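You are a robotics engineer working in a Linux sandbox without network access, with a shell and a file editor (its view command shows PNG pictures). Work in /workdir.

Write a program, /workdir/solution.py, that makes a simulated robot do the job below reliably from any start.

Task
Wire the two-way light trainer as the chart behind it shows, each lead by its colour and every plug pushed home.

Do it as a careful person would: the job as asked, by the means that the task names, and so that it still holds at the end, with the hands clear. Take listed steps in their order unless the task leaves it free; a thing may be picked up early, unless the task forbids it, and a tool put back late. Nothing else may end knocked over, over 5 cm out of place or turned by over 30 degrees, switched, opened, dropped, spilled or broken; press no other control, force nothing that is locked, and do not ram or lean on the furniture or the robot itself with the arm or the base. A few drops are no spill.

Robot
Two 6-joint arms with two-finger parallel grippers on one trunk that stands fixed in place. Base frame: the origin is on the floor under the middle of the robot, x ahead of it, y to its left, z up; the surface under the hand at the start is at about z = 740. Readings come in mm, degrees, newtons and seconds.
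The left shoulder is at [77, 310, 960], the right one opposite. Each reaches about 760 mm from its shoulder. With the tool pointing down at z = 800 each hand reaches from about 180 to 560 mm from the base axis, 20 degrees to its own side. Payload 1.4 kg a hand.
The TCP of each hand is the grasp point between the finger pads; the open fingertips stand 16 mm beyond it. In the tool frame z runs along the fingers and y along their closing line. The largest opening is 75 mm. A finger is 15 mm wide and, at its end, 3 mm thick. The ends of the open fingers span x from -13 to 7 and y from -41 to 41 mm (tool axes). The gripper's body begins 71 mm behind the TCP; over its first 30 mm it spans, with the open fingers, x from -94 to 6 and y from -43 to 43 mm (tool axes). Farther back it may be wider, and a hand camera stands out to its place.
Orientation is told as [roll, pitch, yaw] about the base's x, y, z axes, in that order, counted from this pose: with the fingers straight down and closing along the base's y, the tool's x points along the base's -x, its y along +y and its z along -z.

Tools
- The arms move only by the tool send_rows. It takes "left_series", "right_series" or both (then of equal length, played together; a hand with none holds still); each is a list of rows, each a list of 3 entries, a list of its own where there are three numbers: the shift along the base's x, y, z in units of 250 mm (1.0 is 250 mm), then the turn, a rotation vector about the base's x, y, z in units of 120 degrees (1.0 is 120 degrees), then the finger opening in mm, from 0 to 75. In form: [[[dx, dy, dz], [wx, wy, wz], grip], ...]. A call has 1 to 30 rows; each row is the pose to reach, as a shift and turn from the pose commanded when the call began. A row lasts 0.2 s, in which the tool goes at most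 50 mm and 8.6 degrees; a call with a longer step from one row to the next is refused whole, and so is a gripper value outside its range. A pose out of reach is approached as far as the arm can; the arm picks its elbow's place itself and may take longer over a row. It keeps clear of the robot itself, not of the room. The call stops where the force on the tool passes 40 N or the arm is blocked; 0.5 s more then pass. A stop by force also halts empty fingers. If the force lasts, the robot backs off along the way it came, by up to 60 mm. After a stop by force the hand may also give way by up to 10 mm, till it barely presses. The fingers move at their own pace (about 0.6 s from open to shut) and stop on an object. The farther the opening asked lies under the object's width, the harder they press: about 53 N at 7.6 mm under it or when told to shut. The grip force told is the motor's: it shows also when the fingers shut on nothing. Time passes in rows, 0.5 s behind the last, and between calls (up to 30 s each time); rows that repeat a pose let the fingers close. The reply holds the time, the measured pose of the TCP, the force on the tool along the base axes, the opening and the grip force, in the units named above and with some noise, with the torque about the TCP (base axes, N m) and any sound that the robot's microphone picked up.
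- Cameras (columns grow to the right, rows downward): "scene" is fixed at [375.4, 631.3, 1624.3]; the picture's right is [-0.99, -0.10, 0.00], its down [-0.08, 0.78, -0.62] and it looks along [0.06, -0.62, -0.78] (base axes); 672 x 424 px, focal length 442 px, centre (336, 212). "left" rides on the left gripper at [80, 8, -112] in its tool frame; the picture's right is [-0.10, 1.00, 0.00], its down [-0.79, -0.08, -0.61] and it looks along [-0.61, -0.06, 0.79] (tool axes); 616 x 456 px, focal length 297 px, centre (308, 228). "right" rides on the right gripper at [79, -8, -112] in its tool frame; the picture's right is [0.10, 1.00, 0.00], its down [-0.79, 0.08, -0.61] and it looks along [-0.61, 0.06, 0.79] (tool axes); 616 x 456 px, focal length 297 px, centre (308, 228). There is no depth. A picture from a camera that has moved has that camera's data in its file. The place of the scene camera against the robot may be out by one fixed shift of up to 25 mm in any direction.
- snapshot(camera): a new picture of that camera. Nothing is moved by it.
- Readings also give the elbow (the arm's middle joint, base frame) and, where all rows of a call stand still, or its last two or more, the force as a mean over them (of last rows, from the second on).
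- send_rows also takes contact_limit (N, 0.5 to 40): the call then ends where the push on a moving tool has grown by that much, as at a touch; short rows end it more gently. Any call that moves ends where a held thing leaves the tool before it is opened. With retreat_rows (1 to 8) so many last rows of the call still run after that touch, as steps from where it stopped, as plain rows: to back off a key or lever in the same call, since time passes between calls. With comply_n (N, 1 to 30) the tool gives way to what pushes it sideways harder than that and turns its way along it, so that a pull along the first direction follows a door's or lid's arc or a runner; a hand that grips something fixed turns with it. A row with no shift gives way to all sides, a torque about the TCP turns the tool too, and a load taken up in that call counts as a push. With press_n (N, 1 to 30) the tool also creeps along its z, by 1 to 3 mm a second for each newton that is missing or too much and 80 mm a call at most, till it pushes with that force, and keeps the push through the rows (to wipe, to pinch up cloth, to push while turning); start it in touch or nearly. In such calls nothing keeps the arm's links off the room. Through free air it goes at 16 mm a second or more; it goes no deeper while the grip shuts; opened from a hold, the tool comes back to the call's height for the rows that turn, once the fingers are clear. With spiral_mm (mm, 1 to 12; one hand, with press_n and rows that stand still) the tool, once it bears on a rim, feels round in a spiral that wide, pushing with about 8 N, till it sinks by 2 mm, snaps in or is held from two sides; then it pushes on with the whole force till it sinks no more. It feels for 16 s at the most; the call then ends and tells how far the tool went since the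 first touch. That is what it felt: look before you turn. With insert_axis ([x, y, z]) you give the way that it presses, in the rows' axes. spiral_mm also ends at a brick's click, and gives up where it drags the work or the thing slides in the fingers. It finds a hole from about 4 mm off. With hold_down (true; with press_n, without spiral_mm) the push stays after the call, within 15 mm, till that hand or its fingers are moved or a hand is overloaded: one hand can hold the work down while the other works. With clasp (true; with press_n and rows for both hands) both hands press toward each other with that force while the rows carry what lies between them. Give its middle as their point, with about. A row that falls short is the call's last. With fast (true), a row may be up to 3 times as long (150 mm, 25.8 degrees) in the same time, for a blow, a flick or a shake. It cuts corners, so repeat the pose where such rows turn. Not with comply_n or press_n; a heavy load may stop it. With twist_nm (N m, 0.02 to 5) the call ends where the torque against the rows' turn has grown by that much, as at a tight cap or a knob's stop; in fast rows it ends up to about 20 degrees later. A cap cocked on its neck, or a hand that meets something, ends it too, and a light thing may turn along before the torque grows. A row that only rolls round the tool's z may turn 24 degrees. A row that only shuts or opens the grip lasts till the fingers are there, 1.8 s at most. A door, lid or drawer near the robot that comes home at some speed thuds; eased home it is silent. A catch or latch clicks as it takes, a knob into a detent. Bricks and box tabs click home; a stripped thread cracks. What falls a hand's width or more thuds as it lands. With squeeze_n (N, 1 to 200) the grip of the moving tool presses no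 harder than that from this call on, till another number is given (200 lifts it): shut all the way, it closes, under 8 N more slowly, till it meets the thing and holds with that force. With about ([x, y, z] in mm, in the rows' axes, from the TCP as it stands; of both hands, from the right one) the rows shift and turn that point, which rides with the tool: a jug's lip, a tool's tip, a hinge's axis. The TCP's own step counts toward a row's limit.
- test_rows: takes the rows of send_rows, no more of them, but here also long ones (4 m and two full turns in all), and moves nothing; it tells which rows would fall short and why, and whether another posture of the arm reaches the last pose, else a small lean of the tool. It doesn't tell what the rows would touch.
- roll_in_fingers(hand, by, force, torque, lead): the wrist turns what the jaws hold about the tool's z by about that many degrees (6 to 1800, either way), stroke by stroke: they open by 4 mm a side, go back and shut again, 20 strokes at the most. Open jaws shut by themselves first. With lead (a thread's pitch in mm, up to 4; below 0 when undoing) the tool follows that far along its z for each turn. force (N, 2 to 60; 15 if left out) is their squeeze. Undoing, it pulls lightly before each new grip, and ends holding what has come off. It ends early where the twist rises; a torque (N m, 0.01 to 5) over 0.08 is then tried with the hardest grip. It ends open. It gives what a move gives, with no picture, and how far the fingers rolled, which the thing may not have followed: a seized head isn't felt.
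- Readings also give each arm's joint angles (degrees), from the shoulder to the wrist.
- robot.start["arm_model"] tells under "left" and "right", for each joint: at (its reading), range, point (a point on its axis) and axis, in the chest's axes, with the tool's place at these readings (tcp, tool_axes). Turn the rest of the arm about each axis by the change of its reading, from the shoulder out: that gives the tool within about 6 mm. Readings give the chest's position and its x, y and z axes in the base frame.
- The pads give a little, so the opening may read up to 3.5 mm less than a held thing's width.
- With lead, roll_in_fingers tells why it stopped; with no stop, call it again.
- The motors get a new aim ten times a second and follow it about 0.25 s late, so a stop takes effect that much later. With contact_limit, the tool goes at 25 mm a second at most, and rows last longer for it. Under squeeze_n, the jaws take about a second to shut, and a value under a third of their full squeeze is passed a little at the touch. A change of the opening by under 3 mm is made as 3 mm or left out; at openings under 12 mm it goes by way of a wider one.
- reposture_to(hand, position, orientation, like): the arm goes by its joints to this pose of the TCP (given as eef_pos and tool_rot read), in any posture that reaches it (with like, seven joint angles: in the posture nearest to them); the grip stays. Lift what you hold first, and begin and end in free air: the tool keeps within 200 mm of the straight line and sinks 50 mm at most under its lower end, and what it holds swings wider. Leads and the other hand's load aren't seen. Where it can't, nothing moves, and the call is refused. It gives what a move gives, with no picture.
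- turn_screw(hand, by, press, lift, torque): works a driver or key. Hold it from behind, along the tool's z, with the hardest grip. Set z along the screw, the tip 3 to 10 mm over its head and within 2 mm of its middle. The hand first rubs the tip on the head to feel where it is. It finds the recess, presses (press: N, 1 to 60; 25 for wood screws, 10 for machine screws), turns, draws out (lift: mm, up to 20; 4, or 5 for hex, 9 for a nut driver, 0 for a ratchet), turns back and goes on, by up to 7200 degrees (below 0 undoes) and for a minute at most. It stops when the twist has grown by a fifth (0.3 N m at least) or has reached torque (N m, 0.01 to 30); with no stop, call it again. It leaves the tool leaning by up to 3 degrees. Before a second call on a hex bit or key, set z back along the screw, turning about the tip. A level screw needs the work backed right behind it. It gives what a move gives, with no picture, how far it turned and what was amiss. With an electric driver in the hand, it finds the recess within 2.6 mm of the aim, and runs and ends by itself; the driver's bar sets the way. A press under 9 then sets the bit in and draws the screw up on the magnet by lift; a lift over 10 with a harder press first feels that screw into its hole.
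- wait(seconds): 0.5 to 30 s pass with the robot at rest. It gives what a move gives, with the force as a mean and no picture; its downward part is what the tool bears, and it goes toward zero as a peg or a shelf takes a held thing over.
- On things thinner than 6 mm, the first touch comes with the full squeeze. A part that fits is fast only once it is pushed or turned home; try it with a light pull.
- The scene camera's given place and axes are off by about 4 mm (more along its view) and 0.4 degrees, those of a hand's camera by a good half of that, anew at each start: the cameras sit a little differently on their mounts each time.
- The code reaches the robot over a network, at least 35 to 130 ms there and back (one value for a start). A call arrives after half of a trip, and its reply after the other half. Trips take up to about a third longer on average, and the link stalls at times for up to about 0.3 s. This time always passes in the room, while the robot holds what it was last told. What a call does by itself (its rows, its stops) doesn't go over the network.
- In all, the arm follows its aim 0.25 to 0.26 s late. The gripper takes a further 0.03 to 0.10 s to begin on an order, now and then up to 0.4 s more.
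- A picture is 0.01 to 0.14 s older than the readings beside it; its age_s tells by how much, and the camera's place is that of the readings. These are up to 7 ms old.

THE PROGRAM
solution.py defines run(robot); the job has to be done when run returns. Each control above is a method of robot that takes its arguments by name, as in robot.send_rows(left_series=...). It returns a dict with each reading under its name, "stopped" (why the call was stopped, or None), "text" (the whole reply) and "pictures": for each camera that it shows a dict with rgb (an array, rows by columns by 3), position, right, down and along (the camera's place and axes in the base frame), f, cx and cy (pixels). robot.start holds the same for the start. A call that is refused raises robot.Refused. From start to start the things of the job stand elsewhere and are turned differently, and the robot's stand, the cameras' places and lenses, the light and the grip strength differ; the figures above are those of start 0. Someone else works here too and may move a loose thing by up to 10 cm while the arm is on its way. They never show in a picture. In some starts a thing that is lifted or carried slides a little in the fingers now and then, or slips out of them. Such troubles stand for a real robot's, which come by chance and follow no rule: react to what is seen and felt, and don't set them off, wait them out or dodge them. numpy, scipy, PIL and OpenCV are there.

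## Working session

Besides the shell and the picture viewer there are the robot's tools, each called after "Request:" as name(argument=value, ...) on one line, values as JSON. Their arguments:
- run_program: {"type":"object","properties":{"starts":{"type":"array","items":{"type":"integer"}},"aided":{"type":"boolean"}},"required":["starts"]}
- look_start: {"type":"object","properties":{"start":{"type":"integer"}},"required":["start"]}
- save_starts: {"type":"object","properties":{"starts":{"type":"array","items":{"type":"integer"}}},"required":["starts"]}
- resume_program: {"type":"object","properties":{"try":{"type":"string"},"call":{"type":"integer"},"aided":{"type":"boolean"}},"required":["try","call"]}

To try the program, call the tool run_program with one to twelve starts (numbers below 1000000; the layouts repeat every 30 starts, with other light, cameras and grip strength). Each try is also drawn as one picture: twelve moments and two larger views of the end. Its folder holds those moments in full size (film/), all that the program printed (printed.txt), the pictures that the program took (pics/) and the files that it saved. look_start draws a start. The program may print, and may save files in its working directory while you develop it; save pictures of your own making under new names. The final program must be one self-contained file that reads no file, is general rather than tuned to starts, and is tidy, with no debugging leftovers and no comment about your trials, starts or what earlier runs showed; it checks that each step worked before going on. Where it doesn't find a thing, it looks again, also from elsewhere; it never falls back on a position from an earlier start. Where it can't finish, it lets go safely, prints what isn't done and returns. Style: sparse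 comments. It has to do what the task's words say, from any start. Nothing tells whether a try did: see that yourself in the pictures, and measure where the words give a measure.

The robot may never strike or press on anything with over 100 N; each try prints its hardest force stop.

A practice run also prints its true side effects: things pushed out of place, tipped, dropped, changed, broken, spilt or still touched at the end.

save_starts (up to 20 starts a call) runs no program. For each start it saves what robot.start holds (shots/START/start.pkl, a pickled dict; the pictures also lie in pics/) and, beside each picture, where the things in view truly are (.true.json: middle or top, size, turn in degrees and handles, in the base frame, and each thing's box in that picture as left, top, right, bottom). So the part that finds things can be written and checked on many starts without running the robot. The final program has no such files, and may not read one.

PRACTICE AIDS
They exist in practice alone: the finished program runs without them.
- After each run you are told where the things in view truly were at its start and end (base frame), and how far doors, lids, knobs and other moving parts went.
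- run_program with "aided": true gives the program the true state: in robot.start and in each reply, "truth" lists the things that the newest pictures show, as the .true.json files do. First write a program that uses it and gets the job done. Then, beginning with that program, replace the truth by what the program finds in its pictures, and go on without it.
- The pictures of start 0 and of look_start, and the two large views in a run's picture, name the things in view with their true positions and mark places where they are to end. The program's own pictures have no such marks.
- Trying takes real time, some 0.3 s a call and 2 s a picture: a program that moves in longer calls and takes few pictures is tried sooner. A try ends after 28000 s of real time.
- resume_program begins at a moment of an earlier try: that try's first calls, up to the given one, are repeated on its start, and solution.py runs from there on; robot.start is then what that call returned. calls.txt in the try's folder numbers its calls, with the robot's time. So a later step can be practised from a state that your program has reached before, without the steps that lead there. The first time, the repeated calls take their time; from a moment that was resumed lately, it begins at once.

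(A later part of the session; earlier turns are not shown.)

```bash
cd /workdir/dev && sed -n 1,330p p7_job.py
```

```text
CARRY, TRANSIT = TABLE + 120, TABLE + 155
SEATED_SOLIDS = (PLUG_BODY, PLUG_TAIL)
WIGGLE = np.array([(0, 0), (1, 0), (1, 0), (0, 0), (-1, 0), (-1, 0), (0, 0), (0, 1), (0, 1), (0, 0), (0, -1), (0, -1), (0, 0)])
PECKS = (((0, 0), (0, 0), (0, -2.5), (0, 2.5)), ((0, 0), (0, 0), (-2.5, 0), (2.5, 0), (0, -5), (0, 5)))
ZONES = np.array([(100, 370, 0), (-85, 330, 0), (-85, 110, 0), (-85, -110, 0), (-85, -330, 0), (100, -370, 0)])

Choice = collections.namedtuple('Choice', 'rank doubt plug plan socket')


def colour_of(socket):
    return next(colour for colour in CHART if socket in CHART[colour])


def is_short(colour):
    return CORD_LENGTH[colour] < HANG


def round_the_corner(x, y):
    """Stops, in the trainer frame, on the way from a point out into the lane before the panel."""
    if x > -50 and abs(y) > 250:
        side = np.sign(y) * max(abs(y), 335)
        return [(x, side), (LANE + 20, side)]
    return [(LANE + 20, y)] if x > -70 else []


class Job(Rig):
    def __init__(self, robot):
        super().__init__(robot)
        self.panel, self.calibration = Panel(), Calibration(self.arms)
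        self.seated, self.loose, self.far_socket = {}, {}, {}
        self.known = {colour: [] for colour in CHART}
        self.planner, self.busy = Planner(self.calibration, self.seated), None

    @property
    def trainer(self):
        return self.calibration.trainer

    def local(self, pose):
        return self.trainer.inv()(pose.p)

    def seated_solids(self):
        return [at_socket(socket, HOME)(solid) for socket in self.seated for solid in SEATED_SOLIDS]

    def rise(self, arm, height):
        tool = arm.tool()
        if tool.p[2] > height - 20:
            return []
        return [arm.solve(pose) for pose in [tool.moved([0, 0, 25])] if arm.leeway(pose) > 0] + [arm.over(tool, height)]

    def park(self, arm):
        azimuth = 35 * arm.sign
        place = arm.base + rot_z(azimuth) @ [230, 0, 90]
        if norm(arm.tool().p - place) > 40:
            self.move(arm, *self.rise(arm, TRANSIT), arm.near(place, azimuth, 0), straight=False)

    def travel(self, arm, goal):
        """Brings an empty hand over the top of things to a joint goal."""
        if self.busy is not arm:
            self.park(self.arms[1 - self.arms.index(arm)])
            self.busy = arm
        tool, goals = arm.tool(goal), []
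        if norm((tool.p - arm.tool().p)[:2]) > 30 or np.abs(goal - arm.q)[5] > 25:
            goals = self.rise(arm, TRANSIT)
            if tool.p[2] < TRANSIT - 20:
                goals.append(arm.over(tool, TRANSIT))
        self.move(arm, *goals, goal, straight=False)

    def sight(self, view, held=()):
        """Matches the panel; returns the trainer's pose as it stands to this arm just now."""
        guess = view.camera.seen_from(self.trainer)
        guesses, reach = [guess], (14, 14)
        if self.calibration.count(view.arm) < 2:
            guesses, reach = [guess.at(Pose(guess.pose.p + [dx, 0, 0], rot([0, pitch, yaw]) @ guess.pose.R))
                              for dx in (-25, 0, 25) for pitch in (-2, 2) for yaw in (-5, 0, 5)], (90, 40)
        camera, matched, share, covariance = self.panel.locate(view, guesses, reach, self.seated_solids() + list(held))
        dbg('  sight', view.n, view.arm.side, matched, int(100 * share), camera.pose(Calibration.AHEAD) - guess.pose(Calibration.AHEAD), rotvec(camera.pose.R @ guess.pose.R.T))  #DBG
        view.entry['sight'] = (camera.pose.p, camera.pose.R, matched, share)  #DBG
        if matched < 30 or share < 0.65:
            return None
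        self.calibration.add_sighting(view, camera.pose, covariance)
        return view.camera.pose @ camera.pose.inv()

    def trainer_guesses(self):
        def suggested(pictures):
            found = [f for p in pictures for f in yellow_labels(np.asarray(p[0]), p[1])]
            return [pose for _, pose in sorted(found, key=lambda f: f[0])]

        pictures = self.robot.start['pictures']
        for names in (['scene'], SIDES):
            yield from suggested([(pictures[n]['rgb'], stated_camera(pictures[n])) for n in names])
        for arm in self.arms:
            for azimuth in (-40, 0, 40):
                self.travel(arm, arm.near(arm.base + rot_z(azimuth) @ [300, 0, 110], azimuth, 15))
                view = self.look(arm)
                yield from suggested([(view.rgb, view.camera)])

    def calibrate(self, arm):
        middle = np.clip(self.trainer.inv()(arm.base)[1] - 230 * arm.sign, -170, 170)
        views = [View(arm, self.robot.start['pictures'][arm.side])]
        for x, y, z, yaw, tilt, roll in ((-140, 20, 100, -10, 12, 0), (-150, -80, 75, 10, 25, 10), (-120, 110, 110, -45, 15, -10),
                                         (-140, -30, 130, -5, 0, -12), (-100, -40, 60, 0, 25, 0), (-150, 60, 80, 25, 20, 0)):
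            p = self.trainer([x, middle + y * arm.sign, z])
            self.travel(arm, arm.near(p, self.trainer.yaw + yaw * arm.sign, tilt, roll * arm.sign))
            views.append(self.look(arm))
            shift = fingertip_shift(arm, views)
            if shift is not None and not self.calibration.count(arm):
                arm.mount_shift = shift
            dbg('  shift', shift)  #DBG
            self.sight(views[-1])
            if self.calibration.count(arm) >= 5 or len(views) > 3 and not self.calibration.count(arm):
                break
        dbg('calibrated', arm.side, self.calibration.place, arm.errors)  #DBG
        return self.calibration.count(arm) >= 2

    def survey(self):
        for guess in self.trainer_guesses():
            self.calibration.place, self.calibration.records = np.r_[guess.p, guess.yaw], []
            lane = self.trainer([[LANE, y, 0] for y in range(-270, 271, 30)])
            self.planner.arms = [arm for arm in self.arms if norm(lane - arm.base).min() < 580 and self.calibrate(arm)]
            if self.planner.arms:
                for zone in self.zones():
                    self.inspect(zone, CHART)
                return
        raise Setback('the trainer was not found')

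    def zones(self, anchor=None):
        start = self.busy.tool().p if anchor is None else self.trainer(cord_root(anchor))
        return sorted(self.trainer(ZONES), key=lambda zone: norm(zone - start))

    def scan(self, arm):
        view = self.look(arm)
        self.view = view  #DBG
        hidden = [self.trainer(solid) for solid in TRAINER_SOLIDS + self.seated_solids()]
        return TableScan(view.rgb, view.camera, view.free, hidden)

    def plugs_in(self, scan, colour, centre, radius):  #DBG
        found, view = scan.plugs(colour, centre, radius), self.view  #DBG
        show = lambda p: str(np.r_[self.local(p)[:2], wrap(p.yaw - self.trainer.yaw)].round().astype(int).tolist()).replace(' ', '')  #DBG
        true = [lying(*(np.array(t['centre']) - 8 * rot_z(t['yaw'] + 90)[:, 0])[:2], t['yaw'] + 90) for t in view.truth or [] if t['name'] == colour + ' plug' and t['centre'][2] < 770]  #DBG
        dbg('  scan', view.n, colour, *[f'{p.score:.2f}/{p.dirt:.2f}@{show(p.pose)}' for p in found], *(['true'] if true else []), *map(show, true))  #DBG
        view.entry.setdefault('scans', []).append((colour, centre, radius, [(p.score, p.pose.p, p.pose.yaw) for p in found]))  #DBG
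        return found  #DBG

    def inspect(self, point, colours=()):
        """Looks down on a part of the table, and brings the map and the known plugs up to date."""
        point, yaw = np.r_[point[:2], TABLE + HALF], self.trainer.yaw
        arm = min(self.planner.arms, key=lambda a: norm(point - a.base) - 120 * (a is self.busy))
        arm.grip = 50
        self.travel(arm, arm.near(np.r_[point[:2], TRANSIT] - 15 * direction(yaw), yaw, 0))
        scan, new = self.scan(arm), []
        self.planner.table.update(scan, self.trainer)
        for colour in colours:
            found = [plug for plug in self.plugs_in(scan, colour, point, 180) if self.local(plug.pose)[0] > TABLE_EDGE - 10]
            self.known[colour] = found + [
                old for old in self.known[colour] if all(norm(old.pose.p - plug.pose.p) > 25 for plug in found)
                and not (np.abs(old.pose.p - point).max() < 160 and scan.sees(old.pose.p[None, None]))]
            new += found
        return new

    def forget(self, colour, pose):
        self.known[colour] = [plug for plug in self.known[colour] if norm(plug.pose.p - pose.p) > 12]

    def openings(self, colour, plug):
        """The sockets that a plug may go to, each with a cost that keeps a long lead free of loops."""
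        sockets = [socket for socket in CHART[colour] if socket not in self.seated]
        if len(sockets) == 1 or is_short(colour):
            return [(socket, 0) for socket in sockets]
        y = self.local(max(self.known[colour], key=lambda other: other.score).pose)[1]
        far = self.far_socket.setdefault(colour, max(sockets, key=lambda socket: abs(SOCKET_Y[socket] - y)))
        x, y, _ = self.trainer.inv()([other.pose.p for other in [plug] + self.known[colour] if other is plug or other.score > 0.5]).T
        way = x + np.abs(y - SOCKET_Y[far])
        return [(far, 30 * (way[0] > way.min()))]

    def choose(self, colour, anchor):
        """The most promising known plug of a colour, with a socket and a plan for it."""
        choices, landings = [], {}
        for plug in self.known[colour]:
            doubt = 60 * ramp(plug.score, 0.56, 0.3) + 70 * max(0, plug.dirt - 0.08)
            for socket, extra in self.openings(colour, plug):
                plan = self.planner.pick(plug.pose, socket)
                if anchor is None and is_short(colour) and plan.arm:
                    if (plan.arm, socket) not in landings:
                        twin = sum(CHART[colour]) - socket
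                        landings[plan.arm, socket] = self.planner.landing(plan.arm, colour, SOCKET_Y[socket], twin)[0]
                    extra = min(landings[plan.arm, socket], 40) / 2
                choices.append(Choice(min(plan.cost, 85) + doubt + extra + 50 * (plug.score < 0.45), doubt, plug, plan, socket))
        return min(choices, key=lambda choice: choice.rank, default=None)

    def find(self, colour, anchor):
        """Looks at the most promising plug, or else further afield, till the choice rests on a new picture."""
        zones, new = self.zones(anchor), []
        for _ in range(14):
            choice = self.choose(colour, anchor)
            if choice and not any(choice.plug is plug for plug in new):
                self.forget(colour, choice.plug.pose)
                new += self.inspect(choice.plug.pose.p, [colour])
            elif zones and (not choice or choice.plug.score < 0.45 or not choice.plan.arm):
                new += self.inspect(zones.pop(0), [colour])
            else:
                return choice
        return None

    def grasp(self, plan, locate):
        """Shuts the fingers on a thing on the table, after a last look from close by; returns where along it they are."""
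        arm, target = plan.arm, plan.target
        grasp = target.inv() @ plan.tool
        self.planner.failures.append(plan)
        self.travel(arm, arm.over(plan.tool, plan.tool.p[2] + 70))
        for _ in range(3):
            self.move(arm, arm.solve((target @ grasp).moved([0, 0, 26])), step=25)
            target = locate(self.scan(arm), target)
            if target is None:
                raise Setback('the lead is not where it was')
            gap = self.set_down(arm, target @ grasp)
            dbg('  touch', target.inv()(arm.tool().p) - grasp.p, 'gap', gap, 'F', arm.force)  #DBG
            if gap > 6.5:
                raise Setback('the fingers stand on something')
            # Where the table is lower than expected, the thing lies further off than it seemed.
            along = target.inv()(arm.tool()([2, 0, 16]) + 1.2 * min(gap, 2) * direction(hand_angles(arm.tool().R)[0]))[0]
            if gap < 3:
                self.calibration.add_touch(arm)
            if gap > -2.5:
                break
        self.planner.table.age()
        self.set_grip(arm, 0)
        dbg('  grip', arm.opening)  #DBG
        self.check_held(arm)
        return along

    def set_down(self, arm, tool):
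        """Lowers the fingertips gently onto the table; returns how far above it they seem to be."""
        high, low = arm.solve(tool.moved([0, 0, 22])), arm.solve(tool)
        lag = self.creep(arm, high, low, 2.5)
        if self.drive(arm, [low + lag + (high - low) * height / 22 for height in (16, 10, 5, 0, -5, -9)]):
            raise Setback('the hand met something on its way down')
        return arm.tool()(fingertips(arm.opening))[:, 2].min() - TABLE

    def pick(self, colour, plan):
        """Grips a lying plug; returns the tool's pose in the plug's frame."""
        def locate(scan, near):
            beyond = 2 * direction(heading(near.p - scan.camera.pose.p))
            return next((plug.pose.moved(beyond) for plug in self.plugs_in(scan, colour, near.p, 36)
                         if norm(plug.pose.p - near.p) < 16 and abs(wrap(plug.pose.yaw - near.yaw)) < 20), None)

        arm = plan.arm
        arm.grip, arm.load = OPEN + 0.15 * abs(plan.skew), 9.5
        along = self.grasp(plan, locate)
        self.forget(colour, plan.target)
        return grasp_poses(plan.turn, plan.tilt, 0, along, SHUT)

    def tug(self, colour, tug):
        """Draws a plug into the open by its cord."""
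        arm = tug.arm
        arm.grip, arm.load = PINCH + tug.skew ** 2 / 250, 1.0
        self.grasp(tug, lambda scan, near: scan.cord(colour, near))
        if arm.opening > 6.5:
            raise Setback('there is more than the cord between the fingers')
        self.known[colour].insert(0, Plug(0.7, tug.spot, 0))
        self.tow(arm, *[arm.solve(pose) for pose in (arm.tool().moved([0, 0, 25]), tug.goal.moved([0, 0, 25]), tug.goal)])
        self.let_go(arm)

    def lift(self, arm, hold, colour, anchor):
        """Raises a gripped plug a little and checks how it sits in the fingers."""
        tool = arm.tool()
        self.tow(arm, arm.near(tool.p + [0, 0, 45] + 10 * self.slack(tool, anchor), *hand_angles(tool.R)))
        view = self.look(arm)
        view.entry['hold'] = (hold.p, hold.R); view.entry['colour'] = colour  #DBG
        dbg('  lifted', view.n, arm.opening, 'stray', [int(100 * cover(view, c, hold)) for c in strangers(colour)])  #DBG
        if arm.opening > 12.8:
            raise Setback('the grip is not clean')
        if abs(hand_angles(hold.R)[0]) > 90:
            return hold
        # The cord of a finished lead may ride along between the fingers.
        if any(cover(view, other, hold) > 0.07 for other in strangers(colour) if not set(CHART[other]) <= set(self.seated)):
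            raise Setback('another cord is between the fingers')
        return self.sighted_hold(view, colour, hold)

    def sighted_hold(self, view, colour, hold):
        hold, change, quality = fit_hold(view, colour, hold, np.array([2.5, 0.8, 2.5]))
        dbg('   hold', change, int(100 * quality))  #DBG
        return hold

    def slack(self, tool, anchor):
        """The way in which a lead with one plug in its socket slackens."""
        if anchor is None:
            return np.zeros(3)
        return direction(heading(self.trainer(cord_root(anchor)) - tool.p))

    def staging(self, goal):
        """The pose in the lane from which a held plug is lowered to a goal."""
        x, y, _ = self.local(goal)
        return Pose(np.r_[self.trainer([min(x, LANE + 20), y, 0])[:2], CARRY], goal.R)

    def carry(self, arm, goal, anchor):
        """Brings the held plug round the trainer's corner and along its front, to above a pose."""
        tool, last = arm.tool(), self.staging(goal)
        here = self.trainer.inv()(tool.p + 20 * self.slack(tool, anchor))[:2]
        stops = [self.trainer([x, y, 0]) for x, y in [here, *round_the_corner(*here)]]
        if norm((last.p - stops[-1])[:2]) > 150:
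            stops.append(0.4 * stops[-1] + 0.6 * last.p)
        yaw, tilt, _ = hand_angles(tool.R)
        self.tow(arm, *[arm.near(np.r_[stop[:2], CARRY], yaw, tilt) for stop in stops], arm.over(last, CARRY))

    def between(self, arm, a, b):
        """Joint goals along the straight way from one pose to another."""
        first, turn = hand_angles(a.R), wrap(hand_angles(b.R) - hand_angles(a.R))
        return [arm.near(a.p + (b.p - a.p) * s, *(first + turn * s)) for s in (1 / 3, 2 / 3, 1)]

    def fly(self, arm, goal, colour, socket):
        """Carries a short lead through the air, and lays its dangling plug in the open on the way down to a goal."""
        cost, spot, rest = self.planner.landing(arm, colour, self.local(goal)[1], socket)
        dbg('  landing', cost, self.local(rest)[:2], wrap(spot.yaw - self.trainer.yaw))  #DBG
        if cost > 500:
            return self.carry(arm, goal, None)
        tool, pin, onward = arm.tool(), spot([PIN, 0, 0]), -spot.R[:, 0]
        start = next((plug.pose([PIN, 0, 0]) for plug in self.known[colour] if norm(plug.pose.p - tool.p) < 130), tool.p)
        self.tow(arm, *self.between(arm, tool, aloft(arm, start)))
        stops = [aloft(arm, self.trainer([x, y, 0])) for x, y in round_the_corner(*self.trainer.inv()(start)[:2])[-1:]]
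        across = stops + [aloft(arm, pin - 25 * onward)]
        down = [aloft(arm, pin + ahead * onward, TABLE + HANG - ahead) for ahead in (-25, 25, 80)]
        for poses in (across, down):
            self.film(arm)  #DBG
            self.move(arm, *evenly([arm.cmd] + [arm.over(pose, pose.p[2]) for pose in poses]))
            self.check_held(arm)
        self.film(arm)  #DBG
        self.known[colour] = [Plug(0.7, rest, 0)]
        self.tow(arm, *self.between(arm, down[-1], self.staging(goal)))
```

```bash
cd /workdir/dev && sed -n 331,600p p7_job.py
```

```text
    def film(self, arm):  #DBG
        if FILM:  #DBG
            truth = self.robot.snapshot(camera='scene').get('truth') or []  #DBG
            dbg('   film', self.local(arm.tool()), *[(t['name'][:3], self.trainer.inv()(np.array(t['centre'], float)).round().astype(int).tolist(), round(wrap(t['yaw'] + 90 - self.trainer.yaw))) for t in truth if t['name'] == self.colour + ' plug'])  #DBG

    def bring(self, arm, goal, colour, socket, anchor):
        if anchor is None and is_short(colour):
            self.fly(arm, goal, colour, sum(CHART[colour]) - socket)
        else:
            self.carry(arm, goal, anchor)

    def lay_down(self, arm, hold, colour, socket, anchor, nearby=False):
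        spot = self.planner.resting_place(arm, hold, colour, socket, anchor, nearby)
        tool = spot @ hold
        if not nearby:
            self.bring(arm, tool, colour, socket, anchor)
        elif norm((tool.p - arm.tool().p)[:2]) < 100 and self.local(arm.tool())[0] < -50:
            self.tow(arm, arm.over(tool, max(arm.tool().p[2], tool.p[2] + 40)))
        else:
            self.carry(arm, tool, anchor)
        self.tow(arm, arm.solve(tool.moved([0, 0, 35])))
        self.set_down(arm, tool)
        self.known[colour].insert(0, Plug(1.0, arm.tool() @ hold.inv(), 0))
        self.let_go(arm)

    def let_go(self, arm):
        self.set_grip(arm, 25)
        self.move(arm, *self.rise(arm, arm.tool().p[2] + 70), step=20)

    def insert(self, way, colour):
        """Starts the held plug in its socket, trying round about where the pin meets the rim."""
        arm, above = way.arm, way.tool(-30, (0, 35))
        self.tow(arm, arm.over(above, above.p[2]), way.aim(-STANDOFF - 10))
        for offsets in PECKS:
            self.move(arm, way.aim(-STANDOFF), step=6)
            self.check_held(arm)
            view = self.look(arm)
            view.entry['hold'] = (way.hold.p, way.hold.R); view.entry['socket'] = way.socket; view.entry['colour'] = colour  #DBG
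            way.hold = self.sighted_hold(view, colour, way.hold)
            plug = self.trainer.inv() @ arm.tool() @ way.hold.inv()
            way.frame = self.sight(view, [plug(solid) for solid in SEATED_SOLIDS]) or self.trainer
            dbg('  seen', way.tip(), self.true_plug(view, way.socket))  #DBG
            for i, offset in enumerate(offsets):
                depth = self.peck(way, offset)
                if depth is None:
                    return
                if i == 0:
                    # Where the pin met the rim tells how far along the camera's line of sight the plug sits.
                    way.hold = Pose(np.clip(depth, -6, 6) * np.array([1, 0, -0.55])) @ way.hold
        raise Setback('the pin does not find the socket')

    def peck(self, way, offset):
        """Tries the pin once; returns None if it has gone in, or else the depth at which it was stopped."""
        arm, self.snapped = way.arm, False
        lag = self.creep(arm, way.aim(-9, 0, offset), way.aim(4, 0, offset), 1.2)
        goals = [way.aim(depth, 0, offset) for depth in (-6, -3, 0, 3, 6, 9)] + [way.aim(10, 2, offset)]
        stopped = self.drive(arm, goals + lag)
        met = way.tip()[0]
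        dbg('   met', offset, way.tip(), 'F', arm.force @ way.frame.R)  #DBG
        stopped = stopped or self.drive(arm, [way.aim(met + 7, force) + lag for force in (7, 11, 11)], step=25)
        tried = way.tip()[0]
        dbg('   tried', way.tip(), 'F', arm.force @ way.frame.R)  #DBG
        self.check_held(arm)
        if self.snapped or not stopped and (tried - met > 5.5 or tried > 12):
            return None
        self.look(arm)  #DBG
        self.drive(arm, [way.aim(0), way.aim(-STANDOFF - 4)], step=20)
        return tried - 3.7

    def shove(self, way, stages):
        """Pushes ever harder, rocking the plug, till it snaps in; then eases off and returns its depth."""
        arm = way.arm

        def rock(force, torques):
            force = min(force, way.most_force())
            stopped = self.drive(arm, [way.push(force, torque) for torque in torques], step=25)
            dbg('   push', force, way.tip(), 'F', arm.force @ way.frame.R, np.abs(torques).max(0), self.snapped)  #DBG
            return stopped

        stopped, force = None, 17
        for force, torques in () if self.snapped else stages:
            stopped = rock(force, torques)
            if stopped or self.snapped:
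                break
        snapped = self.snapped
        if snapped and not stopped:
            rock(max(force + 2, 22), 0.4 * WIGGLE)
        depth = 2.5 + (HOME if snapped else min(way.tip()[0] - FLEX * norm(arm.force), HOME))
        self.drive(arm, [way.aim(depth + 2, min(5, norm(arm.force))), way.aim(depth)], DITHER, step=25)
        dbg('   eased', way.tip(), 'F', arm.force @ way.frame.R)  #DBG
        return self.shove(way, ()) if self.snapped and not snapped else way.tip()[0]

    def press(self, way):
        """Pushes a started plug home and lets go of it. A new grip frees one that binds."""
        arm = way.arm
        depth = self.shove(way, [(17, 0.3 * WIGGLE), (20, 0.8 * WIGGLE[:7]), (20, 0.7 * WIGGLE[6:])])
        if not self.snapped and depth < 7:
            self.drive(arm, [way.aim(-5), way.aim(-STANDOFF - 4)], step=15)
            raise Setback('the plug has not gone in')
        if not self.snapped:
            dbg('   regrip')  #DBG
            self.set_grip(arm, 18)
            self.take_seated(way)
            depth = self.shove(way, [(17, 0.3 * WIGGLE), (22, 0.5 * WIGGLE), (27, 0.5 * WIGGLE)])
        self.seated[way.socket] = colour_of(way.socket)
        self.loose.pop(way.socket, None)
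        if not self.snapped:
            self.loose[way.socket] = np.clip(depth - 2, 9, LATCH)
        self.let_go(arm)

    def take_seated(self, way):
        self.set_grip(way.arm, 0)
        self.look(way.arm)  #DBG
        if not self.holding(way.arm):
            self.seated.pop(way.socket, None)
            self.loose.pop(way.socket, None)
            raise Setback('the plug has left its socket')

    def press_again(self, socket):
        """Takes hold of a plug that is not yet home, with the hand leaning as far as it can for a harder push."""
        tilts = np.array([46, 38, 30, 22, 14])
        holds = grasp_poses(0, tilts, 0, 0 * tilts - 2, SHUT).moved([0, 0, -1.5])
        options = [(cost - tilts[i], arm, holds[i], roll) for arm in self.planner.arms
                   for i, (cost, roll) in enumerate(zip(*self.planner.socket_cost(arm, holds, socket)))]
        cost, arm, hold, roll = min(options, key=lambda option: option[0])
        if not np.isfinite(cost):
            raise Setback('no arm reaches the socket')
        way, depth = Approach(arm, self.trainer, hold, socket, roll), self.loose[socket]
        dbg('== again', socket, arm.side, cost, depth, way.most_force(), self.reply['clock'])  #DBG
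        arm.grip, arm.load = OPEN, 9.5
        self.travel(arm, way.aim(depth, offset=(0, 30)))
        way.frame = self.sight(self.look(arm)) or self.trainer
        goals = [way.aim(depth, offset=(0, height)) for height in (22, 16, 10, 5, 0)]
        self.go(arm, goals[1:] + self.creep(arm, goals[0], goals[-1], 2.5))
        self.take_seated(way)
        self.snapped = depth > LATCH
        self.press(way)

    def true_plug(self, view, socket):  #DBG
        near = [t for t in view.truth or [] if 'plug' in t['name'] and norm(np.array(t['centre']) - view.arm.tool().p) < 35]  #DBG
        return [(np.round(self.trainer.inv()(np.array(t['centre'], float)) - [0, SOCKET_Y[socket], 0], 1).tolist(), round(wrap(t['yaw'] + 90 - self.trainer.yaw)), t['tilt']) for t in near]  #DBG

    def plug_in(self, colour, plan, socket, anchor):
        """Picks a plug up and puts it in its socket, or where it can be taken to there."""
        arm, hold = plan.arm, self.pick(colour, plan)
        try:
            hold = self.lift(arm, hold, colour, anchor)
            (cost,), (roll,) = self.planner.socket_cost(arm, hold[None], socket)
            if plan.turn or not plan.direct and cost >= RELAY or not np.isfinite(cost):
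                return self.lay_down(arm, hold, colour, socket, anchor)
            way = Approach(arm, self.trainer, hold, socket, roll)
            self.bring(arm, way.tool(-STANDOFF), colour, socket, anchor)
            self.insert(way, colour)
            self.press(way)
        except Setback as setback:
            dbg('  setback with plug:', setback)  #DBG
            if self.holding(arm):
                self.lay_down(arm, hold, colour, socket, anchor, nearby=True)
            raise
        self.planner.failures.clear()

    def advance(self, colour):
        """Takes one step towards seating a plug of a lead."""
        dbg('==', colour, self.reply['clock'], sorted(self.seated))  #DBG
        anchor = next((socket for socket in CHART[colour] if socket in self.seated), None)
        if anchor is None and self.seated:
            middle = np.mean([SOCKET_Y[socket] for socket in CHART[colour]])
            points = self.trainer([[-90, middle + y, 0] for y in (-150, 150)])
            for point in sorted(points, key=lambda point: norm(point - self.busy.tool().p)):
                self.inspect(point)
        choice = self.find(colour, anchor)
        plan, doubt = (choice.plan, choice.doubt) if choice else (Plan(np.inf, np.inf), 0)
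        if choice and plan.arm: dbg(' plan', colour, choice.socket, plan.arm.side, plan.cost, plan.risk, doubt, self.local(plan.target)[:2], wrap(plan.target.yaw - self.trainer.yaw), 'turn/tilt/roll/skew', plan.turn, plan.tilt, plan.roll, plan.skew, plan.direct)  #DBG
        if plan.risk + doubt > 25 + 12 * sum(isinstance(failed, Tug) for failed in self.planner.failures):
            socket = choice.socket if choice else next(socket for socket in CHART[colour] if socket != anchor)
            tug = self.planner.tug(colour, socket, anchor, choice.plug.pose if choice and choice.plug.score > 0.4 else None)
            dbg(' tug', tug.cost, *([tug.arm.side, self.local(tug.target)[:2], self.local(tug.goal)[:2], self.local(tug.spot)[:2], wrap(tug.spot.yaw - self.trainer.yaw)] if tug.arm else []))  #DBG
            if tug.arm and tug.cost < plan.cost + doubt + 4:
                return self.tug(colour, tug)
        if not plan.arm:
            raise Lost('no plug within reach was found')
        self.plug_in(colour, plan, choice.socket, anchor)

    def recover(self):
        """Lets go of what is held, from low over the table where that is free, and draws the hand up."""
        arm = self.busy
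        tool = arm.tool()
        x, y, _ = self.local(tool)
        if self.holding(arm) and tool.p[2] > TABLE + 35 and (-170 < x < -55 or x > -170 and abs(y) > 310):
            self.drive(arm, [arm.over(tool, TABLE + 28)], step=15)
        if arm.grip < 25:
            self.set_grip(arm, 25)
        self.drive(arm, self.rise(arm, TRANSIT) or [arm.cmd], step=20)
        if norm(arm.force) < 5:
            arm.allow_for_lag()

    def attempt(self, step, *arguments):
        """Returns False where trying again at once is of no use."""
        try:
            step(*arguments)
        except Setback as setback:
            dbg('  SETBACK', setback)  #DBG
            self.recover()
            return not isinstance(setback, Lost)
        return True

    def review(self, sockets):
        """Measures how deep three plugs side by side sit, and notes those that are not home."""
        for x, z, tilt in ((-35, 88, 22), (-25, 100, 14)):
            tool = self.trainer @ Pose([x, SOCKET_Y[sockets[1]], z], hand_rotation(0, tilt))
            arm = max(self.planner.arms, key=lambda a: min(a.leeway(tool), 15) + (a is self.busy))
            arm.grip = 75
            self.travel(arm, arm.near(tool.p, *hand_angles(tool.R)))
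            view = self.look(arm)
            frame = self.sight(view)
            if frame:
                for socket in set(sockets) & set(self.seated):
                    gap = plug_gap(view, frame, at_socket(socket, HOME), colour_of(socket))
                    dbg('  gap', socket, gap)  #DBG
                    self.loose.pop(socket, None)
                    if gap > 0.75:
                        self.loose[socket] = HOME - gap
                return

    def urgency(self, colour):
        """Long leads come first, the one that lies further in the way before the other; then the middle ones."""
        if not is_short(colour):
            return min([abs(self.local(plug.pose)[1]) for plug in self.known[colour] if plug.score > 0.5] + [600])
        return 1000 + abs(sum(SOCKET_Y[socket] for socket in CHART[colour]))

    def missing(self):
        return [socket for socket in range(12) if socket not in self.seated or socket in self.loose]

    def connect(self, colour):
        self.planner.failures.clear()
        for _ in range(9):
            if ONLY and colour not in ONLY: return  #DBG
            self.colour = colour  #DBG
            for socket in set(self.loose) & set(CHART[colour]):
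                self.attempt(self.press_again, socket)
            if set(CHART[colour]) <= set(self.seated) or not self.attempt(self.advance, colour):
                return

    def wire(self):
        self.survey()
        for _ in range(5):
            for colour in sorted(CHART, key=self.urgency):
                self.connect(colour)
            for first in range(0, 12, 3):
                self.attempt(self.review, range(first, first + 3))
            if ONLY: return  #DBG
            if not self.missing():
                return


def run(robot):
    job = Job(robot)
    try:
        job.attempt(job.wire)
        for arm in job.arms:
            job.attempt(job.park, arm)
    except Exception:  #DBG
        print(traceback.format_exc().splitlines()[-1]); dbg(traceback.format_exc()[-(14 if job.reply["clock"] >= LIMIT else 1500):])  #DBG
    pickle.dump((LOG, {**robot.start, 'pictures': {k: {**p, 'rgb': None} for k, p in robot.start['pictures'].items()}}), open('log.pkl', 'wb'))  #DBG
    import resource; dbg('END', job.reply['clock'], job.missing(), 'MB', resource.getrusage(0).ru_maxrss // 1024, 'cpu', time.process_time())  #DBG
    missing = [f'{colour} to socket {socket + 1}' for colour in CHART for socket in CHART[colour] if socket in job.missing()]
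    print('Not done: ' + ', '.join(missing) if missing else 'All plugs are home.')
```

```bash
cd /workdir/dev && cat p4_plug.py p4b_hand.py
```

```text
def ring(x, radius):
    t = np.radians(np.arange(0, 360, 45))
    return np.stack([0 * t + x, radius * np.cos(t), radius * np.sin(t)], -1)


PLUG_BODY = np.vstack([corners((1 - BODY, BODY - 1), (-HALF, HALF), (-4.4, 4.4)),
                       corners((1 - BODY, BODY - 1), (-4.4, 4.4), (-HALF, HALF)), ring(-BODY, 5.2), ring(BODY, 5.2)])
PLUG_TAIL = np.vstack([ring(-BODY, 3.9), ring(-TAIL, 2.5)])
PLUG_PIN = np.vstack([ring(BODY, 2.0), ring(PIN, 2.0)])
TRAINER_SOLIDS = [corners((-2, 102), (-271, 271), (-40, 36)), corners((12, 92), (-225, 105), (34, 50)),
                  corners((25, 80), (-215, -163), (34, 72))]
FLANKS = corners(np.arange(-13, 14), np.r_[-16:-8, 9:17], (2 - HALF,))
PLUG_TOP = corners(np.arange(-13, 13), np.arange(-3, 3.1, 1), (HALF,))

Plug = collections.namedtuple('Plug', 'score pose dirt')


def colour_features(rgb, free=1.0):
    """Log ratios red/green and blue/green and log brightness, with the wood as reference."""
    image = rgb.astype(np.float32)
    r, g, b = np.moveaxis(image + 1, -1, 0)
    wood = (r > 1.08 * g) & (r < 1.5 * g) & (b < 0.75 * g) & (b > 0.42 * g) & (g > 70) & (free > 0)
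    if wood.sum() > 500:
        image = image * (np.float32([205, 165, 100]) / np.median(image[wood], 0))
        image[(r > 248) & (g > 215) & (b > 0.45 * g) & (b < 0.8 * g)] = 230, 185, 112  # wood in glare
    r, g, b = np.moveaxis(np.log(blur(image, 0.6) + 10), -1, 0)
    return r - g, b - g, (r + g + b) / 3


def colour_map(features, colour):
    red, blue, light = features
    tests = {
        'blue': lambda: [ramp(blue - red, -0.1, 0.45), ramp(blue, -0.1, 0.1)],
        'green': lambda: [ramp(red, -0.05, -0.4), ramp(blue, -0.1, -0.35)],
        'orange': lambda: [ramp(red, 0.33, 0.52), ramp(blue + 0.5 * light, 1.85, 1.65) + ramp(light, 4.45, 4.65)],
        'brown': lambda: [ramp(red + 0.25 * blue, 0.14, 0.26), ramp(light, 4.85, 4.5), ramp(blue, -0.95, -0.75)],
        'grey': lambda: [ramp(blue - red, -0.55, -0.3), ramp(blue - red, 0.3, 0.1), ramp(red, -0.2, -0.08),
                         ramp(light, 4.1, 4.4)],
        'black': lambda: [ramp(light, 4.7, 4.3), ramp(red, 0.36, 0.24), ramp(red, -0.25, -0.1), ramp(blue, 0.3, 0.1)],
        'shade': lambda: [ramp(blue + 0.4 * np.maximum(0, 3.9 - light), -0.33, -0.43)],
        'wood': lambda: [ramp(red, 0.08, 0.14), ramp(red, 0.45, 0.36), ramp(blue, -0.28, -0.38), ramp(light, 4.2, 4.5)],
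        'yellow': lambda: [ramp(blue, -0.85, -1.05), ramp(red, 0.42, 0.34), ramp(red, 0.0, 0.08), ramp(light, 4.3, 4.5)],
    }
    return np.min(tests[colour](), 0).astype(np.float32)


def strangers(colour):
    """The bright colours that cannot be taken for this one."""
    return [c for c in ('green', 'blue', 'orange') if c != colour and (c, colour) != ('orange', 'brown')]


def yellow_labels(rgb, camera):
    """Trainer poses suggested by its yellow supply label."""
    mask = colour_map(colour_features(rgb), 'yellow') > 0.5
    mask = cv2.morphologyEx(mask.astype(np.uint8), cv2.MORPH_CLOSE, np.ones((3, 3), np.uint8))
    found = []
    for contour in cv2.findContours(mask, cv2.RETR_EXTERNAL, cv2.CHAIN_APPROX_NONE)[0]:
        if len(contour) > 30:
            outline = camera.on_level(contour[:, 0], TABLE + SOCKET_HEIGHT + YELLOW_LABEL[2])[:, :2].astype(np.float32)
            centre, size, angle = cv2.minAreaRect(outline)
            if 50 < min(size) and max(size) < 110 and cv2.contourArea(outline) > 0.7 * size[0] * size[1]:
                yaw = (angle + 45) % 90 - 45
                place = np.r_[centre, TABLE + SOCKET_HEIGHT] - rot_z(yaw) @ (YELLOW_LABEL * [1, 1, 0])
                found.append((abs(min(size) - 72) + abs(max(size) - 80), Pose(place, rot_z(yaw))))
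    return found


def lying(x, y, yaw, table=TABLE):
    return Pose(np.stack([x, y, 0 * x + table + HALF], -1), rot_z(yaw))


class Patch:
    """An enlarged cut-out of some maps, on which solids can be drawn to a fraction of a pixel."""

    def __init__(self, camera, maps, centre, radius):
        depth = max((centre - camera.pose.p) @ camera.pose.R[:, 2], 40.0)
        zoom = 2.5 * depth / camera.f
        size = int(2.5 * 2 * radius)
        self.camera = Camera(camera.pose, camera.f * zoom,
                             (camera.centre - camera.project(centre)) * zoom + size / 2)
        warp = np.c_[np.eye(2) * zoom, self.camera.centre - camera.centre * zoom]
        self.maps = [cv2.warpAffine(m, warp, (size, size)) for m in maps]

    def draw(self, solids, pose):
        mask = np.zeros(self.maps[0].shape, np.uint8)
        for solid in solids:
            hull = cv2.convexHull((self.camera.project(pose(solid)) * 16).astype(np.int32))
            cv2.fillConvexPoly(mask, hull, 255, cv2.LINE_AA, 4)
        return mask.astype(np.float32) / 255


def climb(score, start, steps, evaluations=90):
    simplex = np.vstack([start, start + np.diag(steps)])
    return minimize(lambda x: -score(x), start, method='Nelder-Mead',
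                    options={'initial_simplex': simplex, 'maxfev': evaluations, 'xatol': 0.1, 'fatol': 1e9}).x


class TableScan:
    """Looks for plugs that lie on the table in one picture."""

    def __init__(self, rgb, camera, free, hidden):
        self.camera = camera
        self.free = free * (1 - camera.silhouette(hidden, rgb.shape, 1))
        self.features = colour_features(rgb, self.free)
        self.wood = colour_map(self.features, 'wood')
        self.other = {c: colour_map(self.features, c) for c in CHART}
        # The blurred rim of a blue cord looks grey, and wood in deep shade looks black.
        shade = self.other['black'] * colour_map(self.features, 'shade')
        self.other['black'] -= cv2.morphologyEx(shade, cv2.MORPH_OPEN, np.ones((4, 4), np.uint8)).clip(0, shade)
        self.other['grey'] *= 1 - cv2.dilate(self.other['blue'], np.ones((5, 5), np.uint8))

    def sees(self, points):
        steep = norm(points - self.camera.pose.p) < 2.0 * (self.camera.pose.p[2] - TABLE)
        return steep & (self.camera.sample([self.free], points)[0] > 0.99)

    def candidates(self, colour, centre, radius):
        """Peaks of a bar-shaped filter, turned in steps, over the table seen from above."""
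        axis = np.arange(-radius, radius + 1, 2.0)
        y, x = np.meshgrid(centre[1] + axis, centre[0] + axis)
        points = np.stack([x, y, 0 * x + TABLE + HALF], -1)
        own, wood, free = self.camera.sample([self.other[colour] * self.free, self.wood * self.free, self.free], points)
        own *= np.linalg.norm(points - self.camera.pose.p, axis=-1) < 3.0 * (self.camera.pose.p[2] - TABLE)
        dy, dx = np.meshgrid(np.arange(-24, 25, 2.0), np.arange(-24, 25, 2.0))
        responses = []
        for angle in np.radians(np.arange(0, 180, 15)):
            along = np.abs(dx * np.cos(angle) + dy * np.sin(angle))
            across = np.abs(dy * np.cos(angle) - dx * np.sin(angle))
            core, flank = 1.0 * (along < 15) * (across < 5), 1.0 * (along < 15) * (across > 11) * (across < 17)
            responses.append(cv2.filter2D(own, -1, core / core.sum() - 0.7 * flank / flank.sum()))
        best = np.max(responses, 0) * (blur(wood, 10) > 0.15 * blur(free, 10))
        peaks = np.argwhere((best > 0.42) & (best == cv2.dilate(best, np.ones((5, 5), np.uint8))))
        peaks = sorted(map(tuple, peaks), key=lambda rc: -best[rc])[:6]
        return [np.array([x[rc], y[rc], 15.0 * np.argmax([r[rc] for r in responses])]) for rc in peaks]

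    def fit(self, colour, start):
        """Fits the plug's outline; returns its score and pose."""
        others = np.max([m for c, m in self.other.items() if c != colour], 0) * (1 - self.other[colour])
        patch = Patch(self.camera, [self.other[colour], others, self.free, self.wood], lying(*start).p, 62)
        own, others, free, wood = patch.maps
        gain = (2 * own - 1 + 0.7 * others) * free
        x = climb(lambda x: (gain * patch.draw([PLUG_BODY, PLUG_TAIL], lying(*x))).sum(), start, [2, 2, 8])
        pose = lying(*x)
        body = patch.draw([PLUG_BODY], pose)
        margin = cv2.dilate(body, np.ones((19, 19), np.uint8)) - cv2.dilate(body, np.ones((7, 7), np.uint8))

        def share(image, mask, unseen):
            return ((image * mask * free).sum() + 20 * unseen) / ((mask * free).sum() + 20)

        def outside(solid):
            return patch.draw([solid], pose) * (1 - body)

        cord = max(share(own, outside(np.vstack([ring(-TAIL, 1), ring(-TAIL - 16, 1) + [0, s, -1]])), 0.4)
                   for s in range(-8, 9, 2))
        score = (share(own + 0.5 * others, body, 0) - share(own, margin, 0)
                 + 0.4 * (share(own, outside(PLUG_TAIL), 0.4) + cord - 2)
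                 - 0.3 * share(own, outside(PLUG_PIN * [1, 1.8, 1.8]), 0.4)
                 - 0.3 * share(own, outside(np.vstack([ring(PIN + 3, 1.5), ring(PIN + 12, 1.5)])), 0.2)
                 - ramp(share(wood, margin, 0), 0.25, 0.0) * 0.5
                 - ramp((body * free).sum() / (body.sum() + 1), 0.85, 0.3))
        return score, pose

    def dirt(self, colour, pose):
        """How much lies where the fingers would go; a cord across the plug counts double."""
        free = self.free * (1 - self.camera.silhouette([pose(PLUG_BODY)], self.free.shape, 3))
        wood, own, seen = self.camera.sample([self.wood, self.other[colour], free], pose(FLANKS)[None])
        bright = np.max([self.other[c] for c in strangers(colour)], 0)
        return (((1 - wood + own) * seen).sum() / (seen.sum() + 20)
                + self.camera.sample([bright], pose(PLUG_TOP)[None])[0].mean())

    def plugs(self, colour, centre, radius):
        fits = [self.fit(colour, start + [0, 0, flip])
                for start in self.candidates(colour, centre, radius) for flip in (0, 180)]
        found = []
        for score, pose in sorted(fits, key=lambda f: -f[0]):
            if score > 0.3 and all(norm(pose.p - other.pose.p) > 11 for other in found):
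                found.append(Plug(score, pose, self.dirt(colour, pose)))
        return found

    def cord(self, colour, near):
        """The piece of cord that runs through or close by a pose, or None."""
        shift, turn, _ = corners(np.arange(-12, 12.1, 0.5), np.arange(-30, 31, 10), (0,)).T
        poses = near @ Pose(np.outer(shift, [0, 1, 0]), rot_z(turn))
        core, flanks = [self.camera.sample([self.other[colour] * self.free], poses(corners(np.arange(-9, 10), ys, (2 - HALF,))))[0]
                        for ys in ((-1, 0, 1), (-6, 6))]
        score = core.mean(1) - flanks.mean(1) - np.abs(shift) / 80
        return poses[score.argmax()] if score.max() > 0.3 else None


class TableMap:
    """The table round the trainer as last seen from above: bare wood and each lead's colour."""
    POINTS = corners(np.arange(-200, 261, 2), np.arange(-560, 561, 2), (2 - SOCKET_HEIGHT,)).reshape(231, 561, 3)
    TURNS = np.array([0, 8, -8, 20, -20])

    def __init__(self):
        self.layers = {name: np.zeros(self.POINTS.shape[:2], np.float32) for name in ('wood', *CHART)}
        self.age()

    def age(self):
        self.range = np.full(self.POINTS.shape[:2], np.inf)

    def update(self, scan, trainer):
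        """Takes over what a scan shows, unless it was seen from much closer since anything was moved."""
        points = trainer(self.POINTS)
        distance = norm(points - scan.camera.pose.p)
        seen = scan.sees(points) & (self.POINTS[..., 0] > TABLE_EDGE) & (distance < self.range + 40)
        self.range[seen] = np.minimum(self.range, distance)[seen]
        for name, image in {'wood': scan.wood, **scan.other}.items():
            self.layers[name][seen] = scan.camera.sample([blur(image, 0.6)], points)[0][seen]

    def at(self, name, points):
        cells = np.float32((points[..., :2] - self.POINTS[0, 0, :2]) / 2)
        return cv2.remap(self.layers[name], cells[..., 1], cells[..., 0], cv2.INTER_LINEAR)

    def lumps(self, colour):
        """The middles of patches that may be one or two plugs of a colour."""
        mask = cv2.morphologyEx(np.uint8(self.layers[colour] > 0.5), cv2.MORPH_OPEN, np.ones((4, 4), np.uint8))
        _, _, stats, middles = cv2.connectedComponentsWithStats(mask)
        points = [self.POINTS[int(row), int(col)] for (col, row), area in zip(middles, stats[:, 4]) if 30 < area < 330]
        return [point for point in points if abs(point[1]) < 500]

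    def trace(self, colour, start, yaws, length):
        """Follows a cord from a point in steps of 5 mm, as far as it shows."""
        yaws = np.atleast_1d(yaws)
        paths, scores = np.tile(start[:2], (len(yaws), 1, 1)), np.zeros(len(yaws))
        best, best_path = 0, paths[0]
        for _ in range(int(length / 5)):
            yaws = yaws[:, None] + self.TURNS
            ends = paths[:, -1:] + 5 * direction(yaws)[..., :2]
            fresh = (norm(ends[:, :, None] - paths[:, None, :-3]) > 5).all(-1)
            own = self.at(colour, ends) * fresh - 0.5 * sum(self.at(other, ends) for other in strangers(colour))
            scores = (scores[:, None] + 2.5 * own - self.at('wood', ends) - 0.15
                      - np.abs(self.TURNS) / 50).ravel()
            order, ends, yaws = np.argsort(-scores), ends.reshape(-1, 2), yaws.ravel()
            keep = order[np.sort(np.unique(np.c_[ends // 2, yaws // 12][order], axis=0, return_index=True)[1])[:200]]
            paths = np.concatenate([paths[keep // len(self.TURNS)], ends[keep, None]], 1)
            yaws, scores = yaws[keep], scores[keep]
            if scores[0] > best:
                best, best_path = scores[0], paths[0]
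            elif scores[0] < best - 16:
                break
        return best_path


def plug_edges():
    """Pairs of points just inside and just outside the edges that show in the fingers, with weights."""
    edges = [((14.4, y, 5.4), (0.5, 0, 0.87), 1.0) for y in (-4, -3.3, -2.6, 2.6, 3.3, 4)]
    edges += [((-14.2, y, 5.6), (0.5, 0, 0.87), 0.3) for y in (-3, -1, 1, 3)]
    for s in (1, -1):
        edges += [((-14.4, 4.2 * s, -5.3), (-0.5, 0.2 * s, -0.85), 0.7), ((-14.5, 5.2 * s, -4.8), (-0.35, 0.7 * s, -0.6), 0.7),
                  ((-14.3, 5.9 * s, -3), (0, s, 0), 0.4), ((-23.5, 2.5 * s, 0), (0, s, 0), 0.3)]
    points, normals, weights = map(np.array, zip(*edges))
    return points, normals, weights


def fit_hold(view, colour, hold, spread):
    """Corrects the pose of the plug in the fingers by its edges in the picture."""
    features = colour_features(view.rgb, view.free)
    image = np.log(blur(view.rgb.astype(np.float32), 0.5) + 12)
    wood, own = colour_map(features, 'wood'), colour_map(features, colour)
    points, normals, weights = plug_edges()
    changes = corners(np.arange(-10, 10.1, 1), np.arange(-5, 5.1, 1 / 3), np.arange(-14, 14.1, 2))
    plugs = hold.inv() @ Pose(np.insert(changes[:, :2], 1, 0, 1), about(1, changes[:, 2]))
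    inner, outer = [view.in_hand.sample([image, wood, own], plugs(points + d * normals)) for d in (-0.6, 0.6)]
    contrast = norm(inner[0] - outer[0])
    score = contrast / (contrast + 0.2)
    rim = weights != 0.3
    deep, far = [view.in_hand.sample([wood, own], plugs(points + d * normals)) for d in (-1.5, 1.5)]
    score += rim * (-0.6 * deep[0] + (0.4 * (deep[1] - far[1]) if colour in ('green', 'blue', 'orange') else 0))
    total = score @ weights - 1.2 * np.log1p(((changes / spread) ** 2).sum(1) / 2)
    best = total.argmax()
    near = np.exp(4 * (total - total[best])) * (np.abs(changes - changes[best]) <= (4, 2, 4)).all(1)
    change = near @ changes / near.sum()
    return (hold.inv() @ Pose([change[0], 0, change[1]], about(1, change[2]))).inv(), change, score[best] @ weights / weights.sum()


def cover(view, colour, hold):
    """The share of the held plug's top that shows a colour."""
    image = colour_map(colour_features(view.rgb, view.free), colour)
    return view.in_hand.sample([image], hold.inv()(PLUG_TOP)[None])[0].mean()


def plug_gap(view, trainer, home, colour):
    """How far a plug stands out from its place in a socket; one that does not show counts as far out."""
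    camera = view.camera.seen_from(trainer)
    if camera.sample([colour_map(colour_features(view.rgb, view.free), colour)], home(PLUG_TOP)[None])[0].mean() < 0.65:
        return 4.0
    image = np.log(blur(view.rgb.astype(np.float32), 0.5) + 12)
    points, normals, weights = plug_edges()
    points = points + np.outer(np.where(weights == 0.3, 0.5, 2.0), [1, 0, 0])
    gaps = np.arange(-0.6, 8, 0.1)
    inner, outer = [camera.sample([image], home.moved(np.outer(gaps, [-1, 0, 0]))(points + d * normals))[0] for d in (-0.6, 0.6)]
    contrast = norm(inner - outer)
    return gaps[(contrast / (contrast + 0.3))[:, normals[:, 0] != 0].sum(1).argmax()]
```

```bash
cd /workdir/dev && ls; ls /workdir | head -50; ls /workdir/shots | head -40; cat summ.py; cat lg.sh; cat t_tr.py; cat cfg.sh mk.sh
```

```text
a1.py
a2.py
a3.py
a4.py
a5.py
a6.py
a7.py
a8.py
a_fric.py
an1.py
an10.py
an11.py
an12.py
an13.py
an14.py
an15.py
an2.py
an3.py
an4.py
an5.py
an6.py
an7.py
an8.py
an9.py
base0.py
cfg.sh
depth.pkl
face0.py
geo1.pkl
geo1.py
geo2.pkl
geo2.py
kin.py
lg.sh
lib.py
m0.png
m1.png
m2.png
m3.png
mk.sh
mont.py
old
p1_geom.py
p2_arm.py
p3_face.py
p4_plug.py
p4b_hand.py
p5_move.py
p6_plan.py
p7_job.py
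summ.py
t.png
t2.png
t_17.py
t_cal.py
t_depth.py
t_depth2.py
t_dirt.py
t_fold.py
t_gap.py
t_hand.py
t_ik.py
t_map.py
t_map2.py
t_miss.py
t_plan.py
t_plan2.py
t_plan3.py
t_plug.py
t_reach.py
t_seat.py
t_tr.py
t_trace.py
t_x.py
tile.py
trainers.pkl
trainers2.pkl
truth.py
x1.py
x2.py
x3.py
x4.py
x5.py
x6.py
x7.py
x_creep.py
x_fric.py
xhead.py
__pycache__
dev
pics
runs
shots
solution.py
start0
0
1
10
11
12
13
14
15
16
17
18
19
2
20
21
22
23
24
25
26
27
28
29
3
30
31
32
33
34
35
36
37
38
39
4
5
6
7
8
9
import re,glob,sys
SH={'the plug has left its socket':'LEFT','the hand does not come into line':'LINE','no arm reaches the socket':'NOARM','a pose is out of reach':'REACH','the lead is not where it was':'NOTTHERE','the fingers are empty':'EMPTY','the fingers stand on something':'STAND','a lead is caught':'CAUGHT','the hand is held back':'HELD','the pin does not find the socket':'NOPIN','the grip is not clean':'UNCLEAN','another cord is between the fingers':'STRAY','no plug within reach was found':'LOST','the plug has not gone in':'NOTIN','there is more than the cord between the fingers':'FAT'}
for f in sorted(glob.glob('/workdir/runs/%s*/dbg.txt'%sys.argv[1]),key=lambda f:int(f.split('start')[1].split('/')[0])):
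    if len(sys.argv)>2 and f.split('start')[1].split('/')[0] not in sys.argv[2:]: continue
    out=''; last=None; k=0; done=False
    for l in open(f):
        w=l.split()
        if l.startswith('== again'): out+=f' again{w[2]}'
        elif l.startswith('== '): out+=(f' |{w[1][:3]}' if w[1]!=last else '')+f' {float(w[2]):.0f}'; last=w[1]
        elif l.startswith(' plan'): out+=f's{w[2]}{w[3][0]}'
        elif l.startswith(' tug'): out+='t'
        elif l.startswith('  grip') and float(w[1])<6.5 and float(w[1])>1.2: out+='T'
        elif l.startswith('  rest'): out+='R'
        elif l.startswith('   met'): out+='.'
        elif l.startswith('   push'):
            if not done: k+=1; done=w[-1]=='True'
        elif l.startswith('   eased'): out+=f'p{k}'+('*' if done else '?'); k=0; done=False
        elif l.startswith('  gap') and float(w[2])>0.75: out+=f' g{w[1]}={w[2]}'
        elif l.startswith('  SETBACK'): m=l[10:].strip(); out+='!'+SH.get(m,m[:25])
        elif l.startswith('  !! short'): out+='~'
        elif l.startswith('END'): out+=' '+l.strip().split('MB')[0]
    print(f.split('/')[-2][4:]+':',out)
#!/bin/bash
# lg.sh run from to [extra-exclude]
awk -v a=$2 -v b=$3 '/^== /{t=($2=="again")?$NF:$3} t+0>=a && t+0<=b' /workdir/runs/*$1/dbg.txt | grep -v "sight\|     true$\|shift\|${4:-zzzz}" | sed 's#turn/tilt/roll/skew##; s/\.0\b//g; s/, /,/g' | cut -c1-150
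from lib import *
r=Run(sys.argv[1]); a,b=float(sys.argv[2]),float(sys.argv[3]); last={}
for n,e in r.snaps.items():
    if a<=e['clock']<=b:
        T=Pose(e['place'][:3],rot_z(e['place'][3])).inv(); out=''
        for c in sys.argv[4:]:
            g=sorted(tuple(np.round(T(np.array(t['centre'],float))/5).astype(int)*5) for t in e['truth'] or [] if t['name']==c+' plug')
            if g and (c not in last or len(g)!=len(last[c]) or np.abs(np.array(g)-last[c]).max()>10): out+=f' {c} '+str([[int(v) for v in x] for x in g]).replace(' ',''); last[c]=np.array(g)
        if out: print(n,e['by'],round(e['clock']),out)
#!/bin/bash
# cfg.sh LIMIT ONLY FILM
cd /workdir/dev; sed -i "s/^LOG, LIMIT, ONLY, FILM = .*/LOG, LIMIT, ONLY, FILM = [], $1, $2, $3  #DBG/" p1_geom.py; ./mk.sh
#!/bin/bash
# usage: mk.sh parts... -> solution.py
cd /workdir/dev; cat p[1-9]*_*.py > ../solution.py; python3 -m py_compile ../solution.py && wc -l ../solution.py
```

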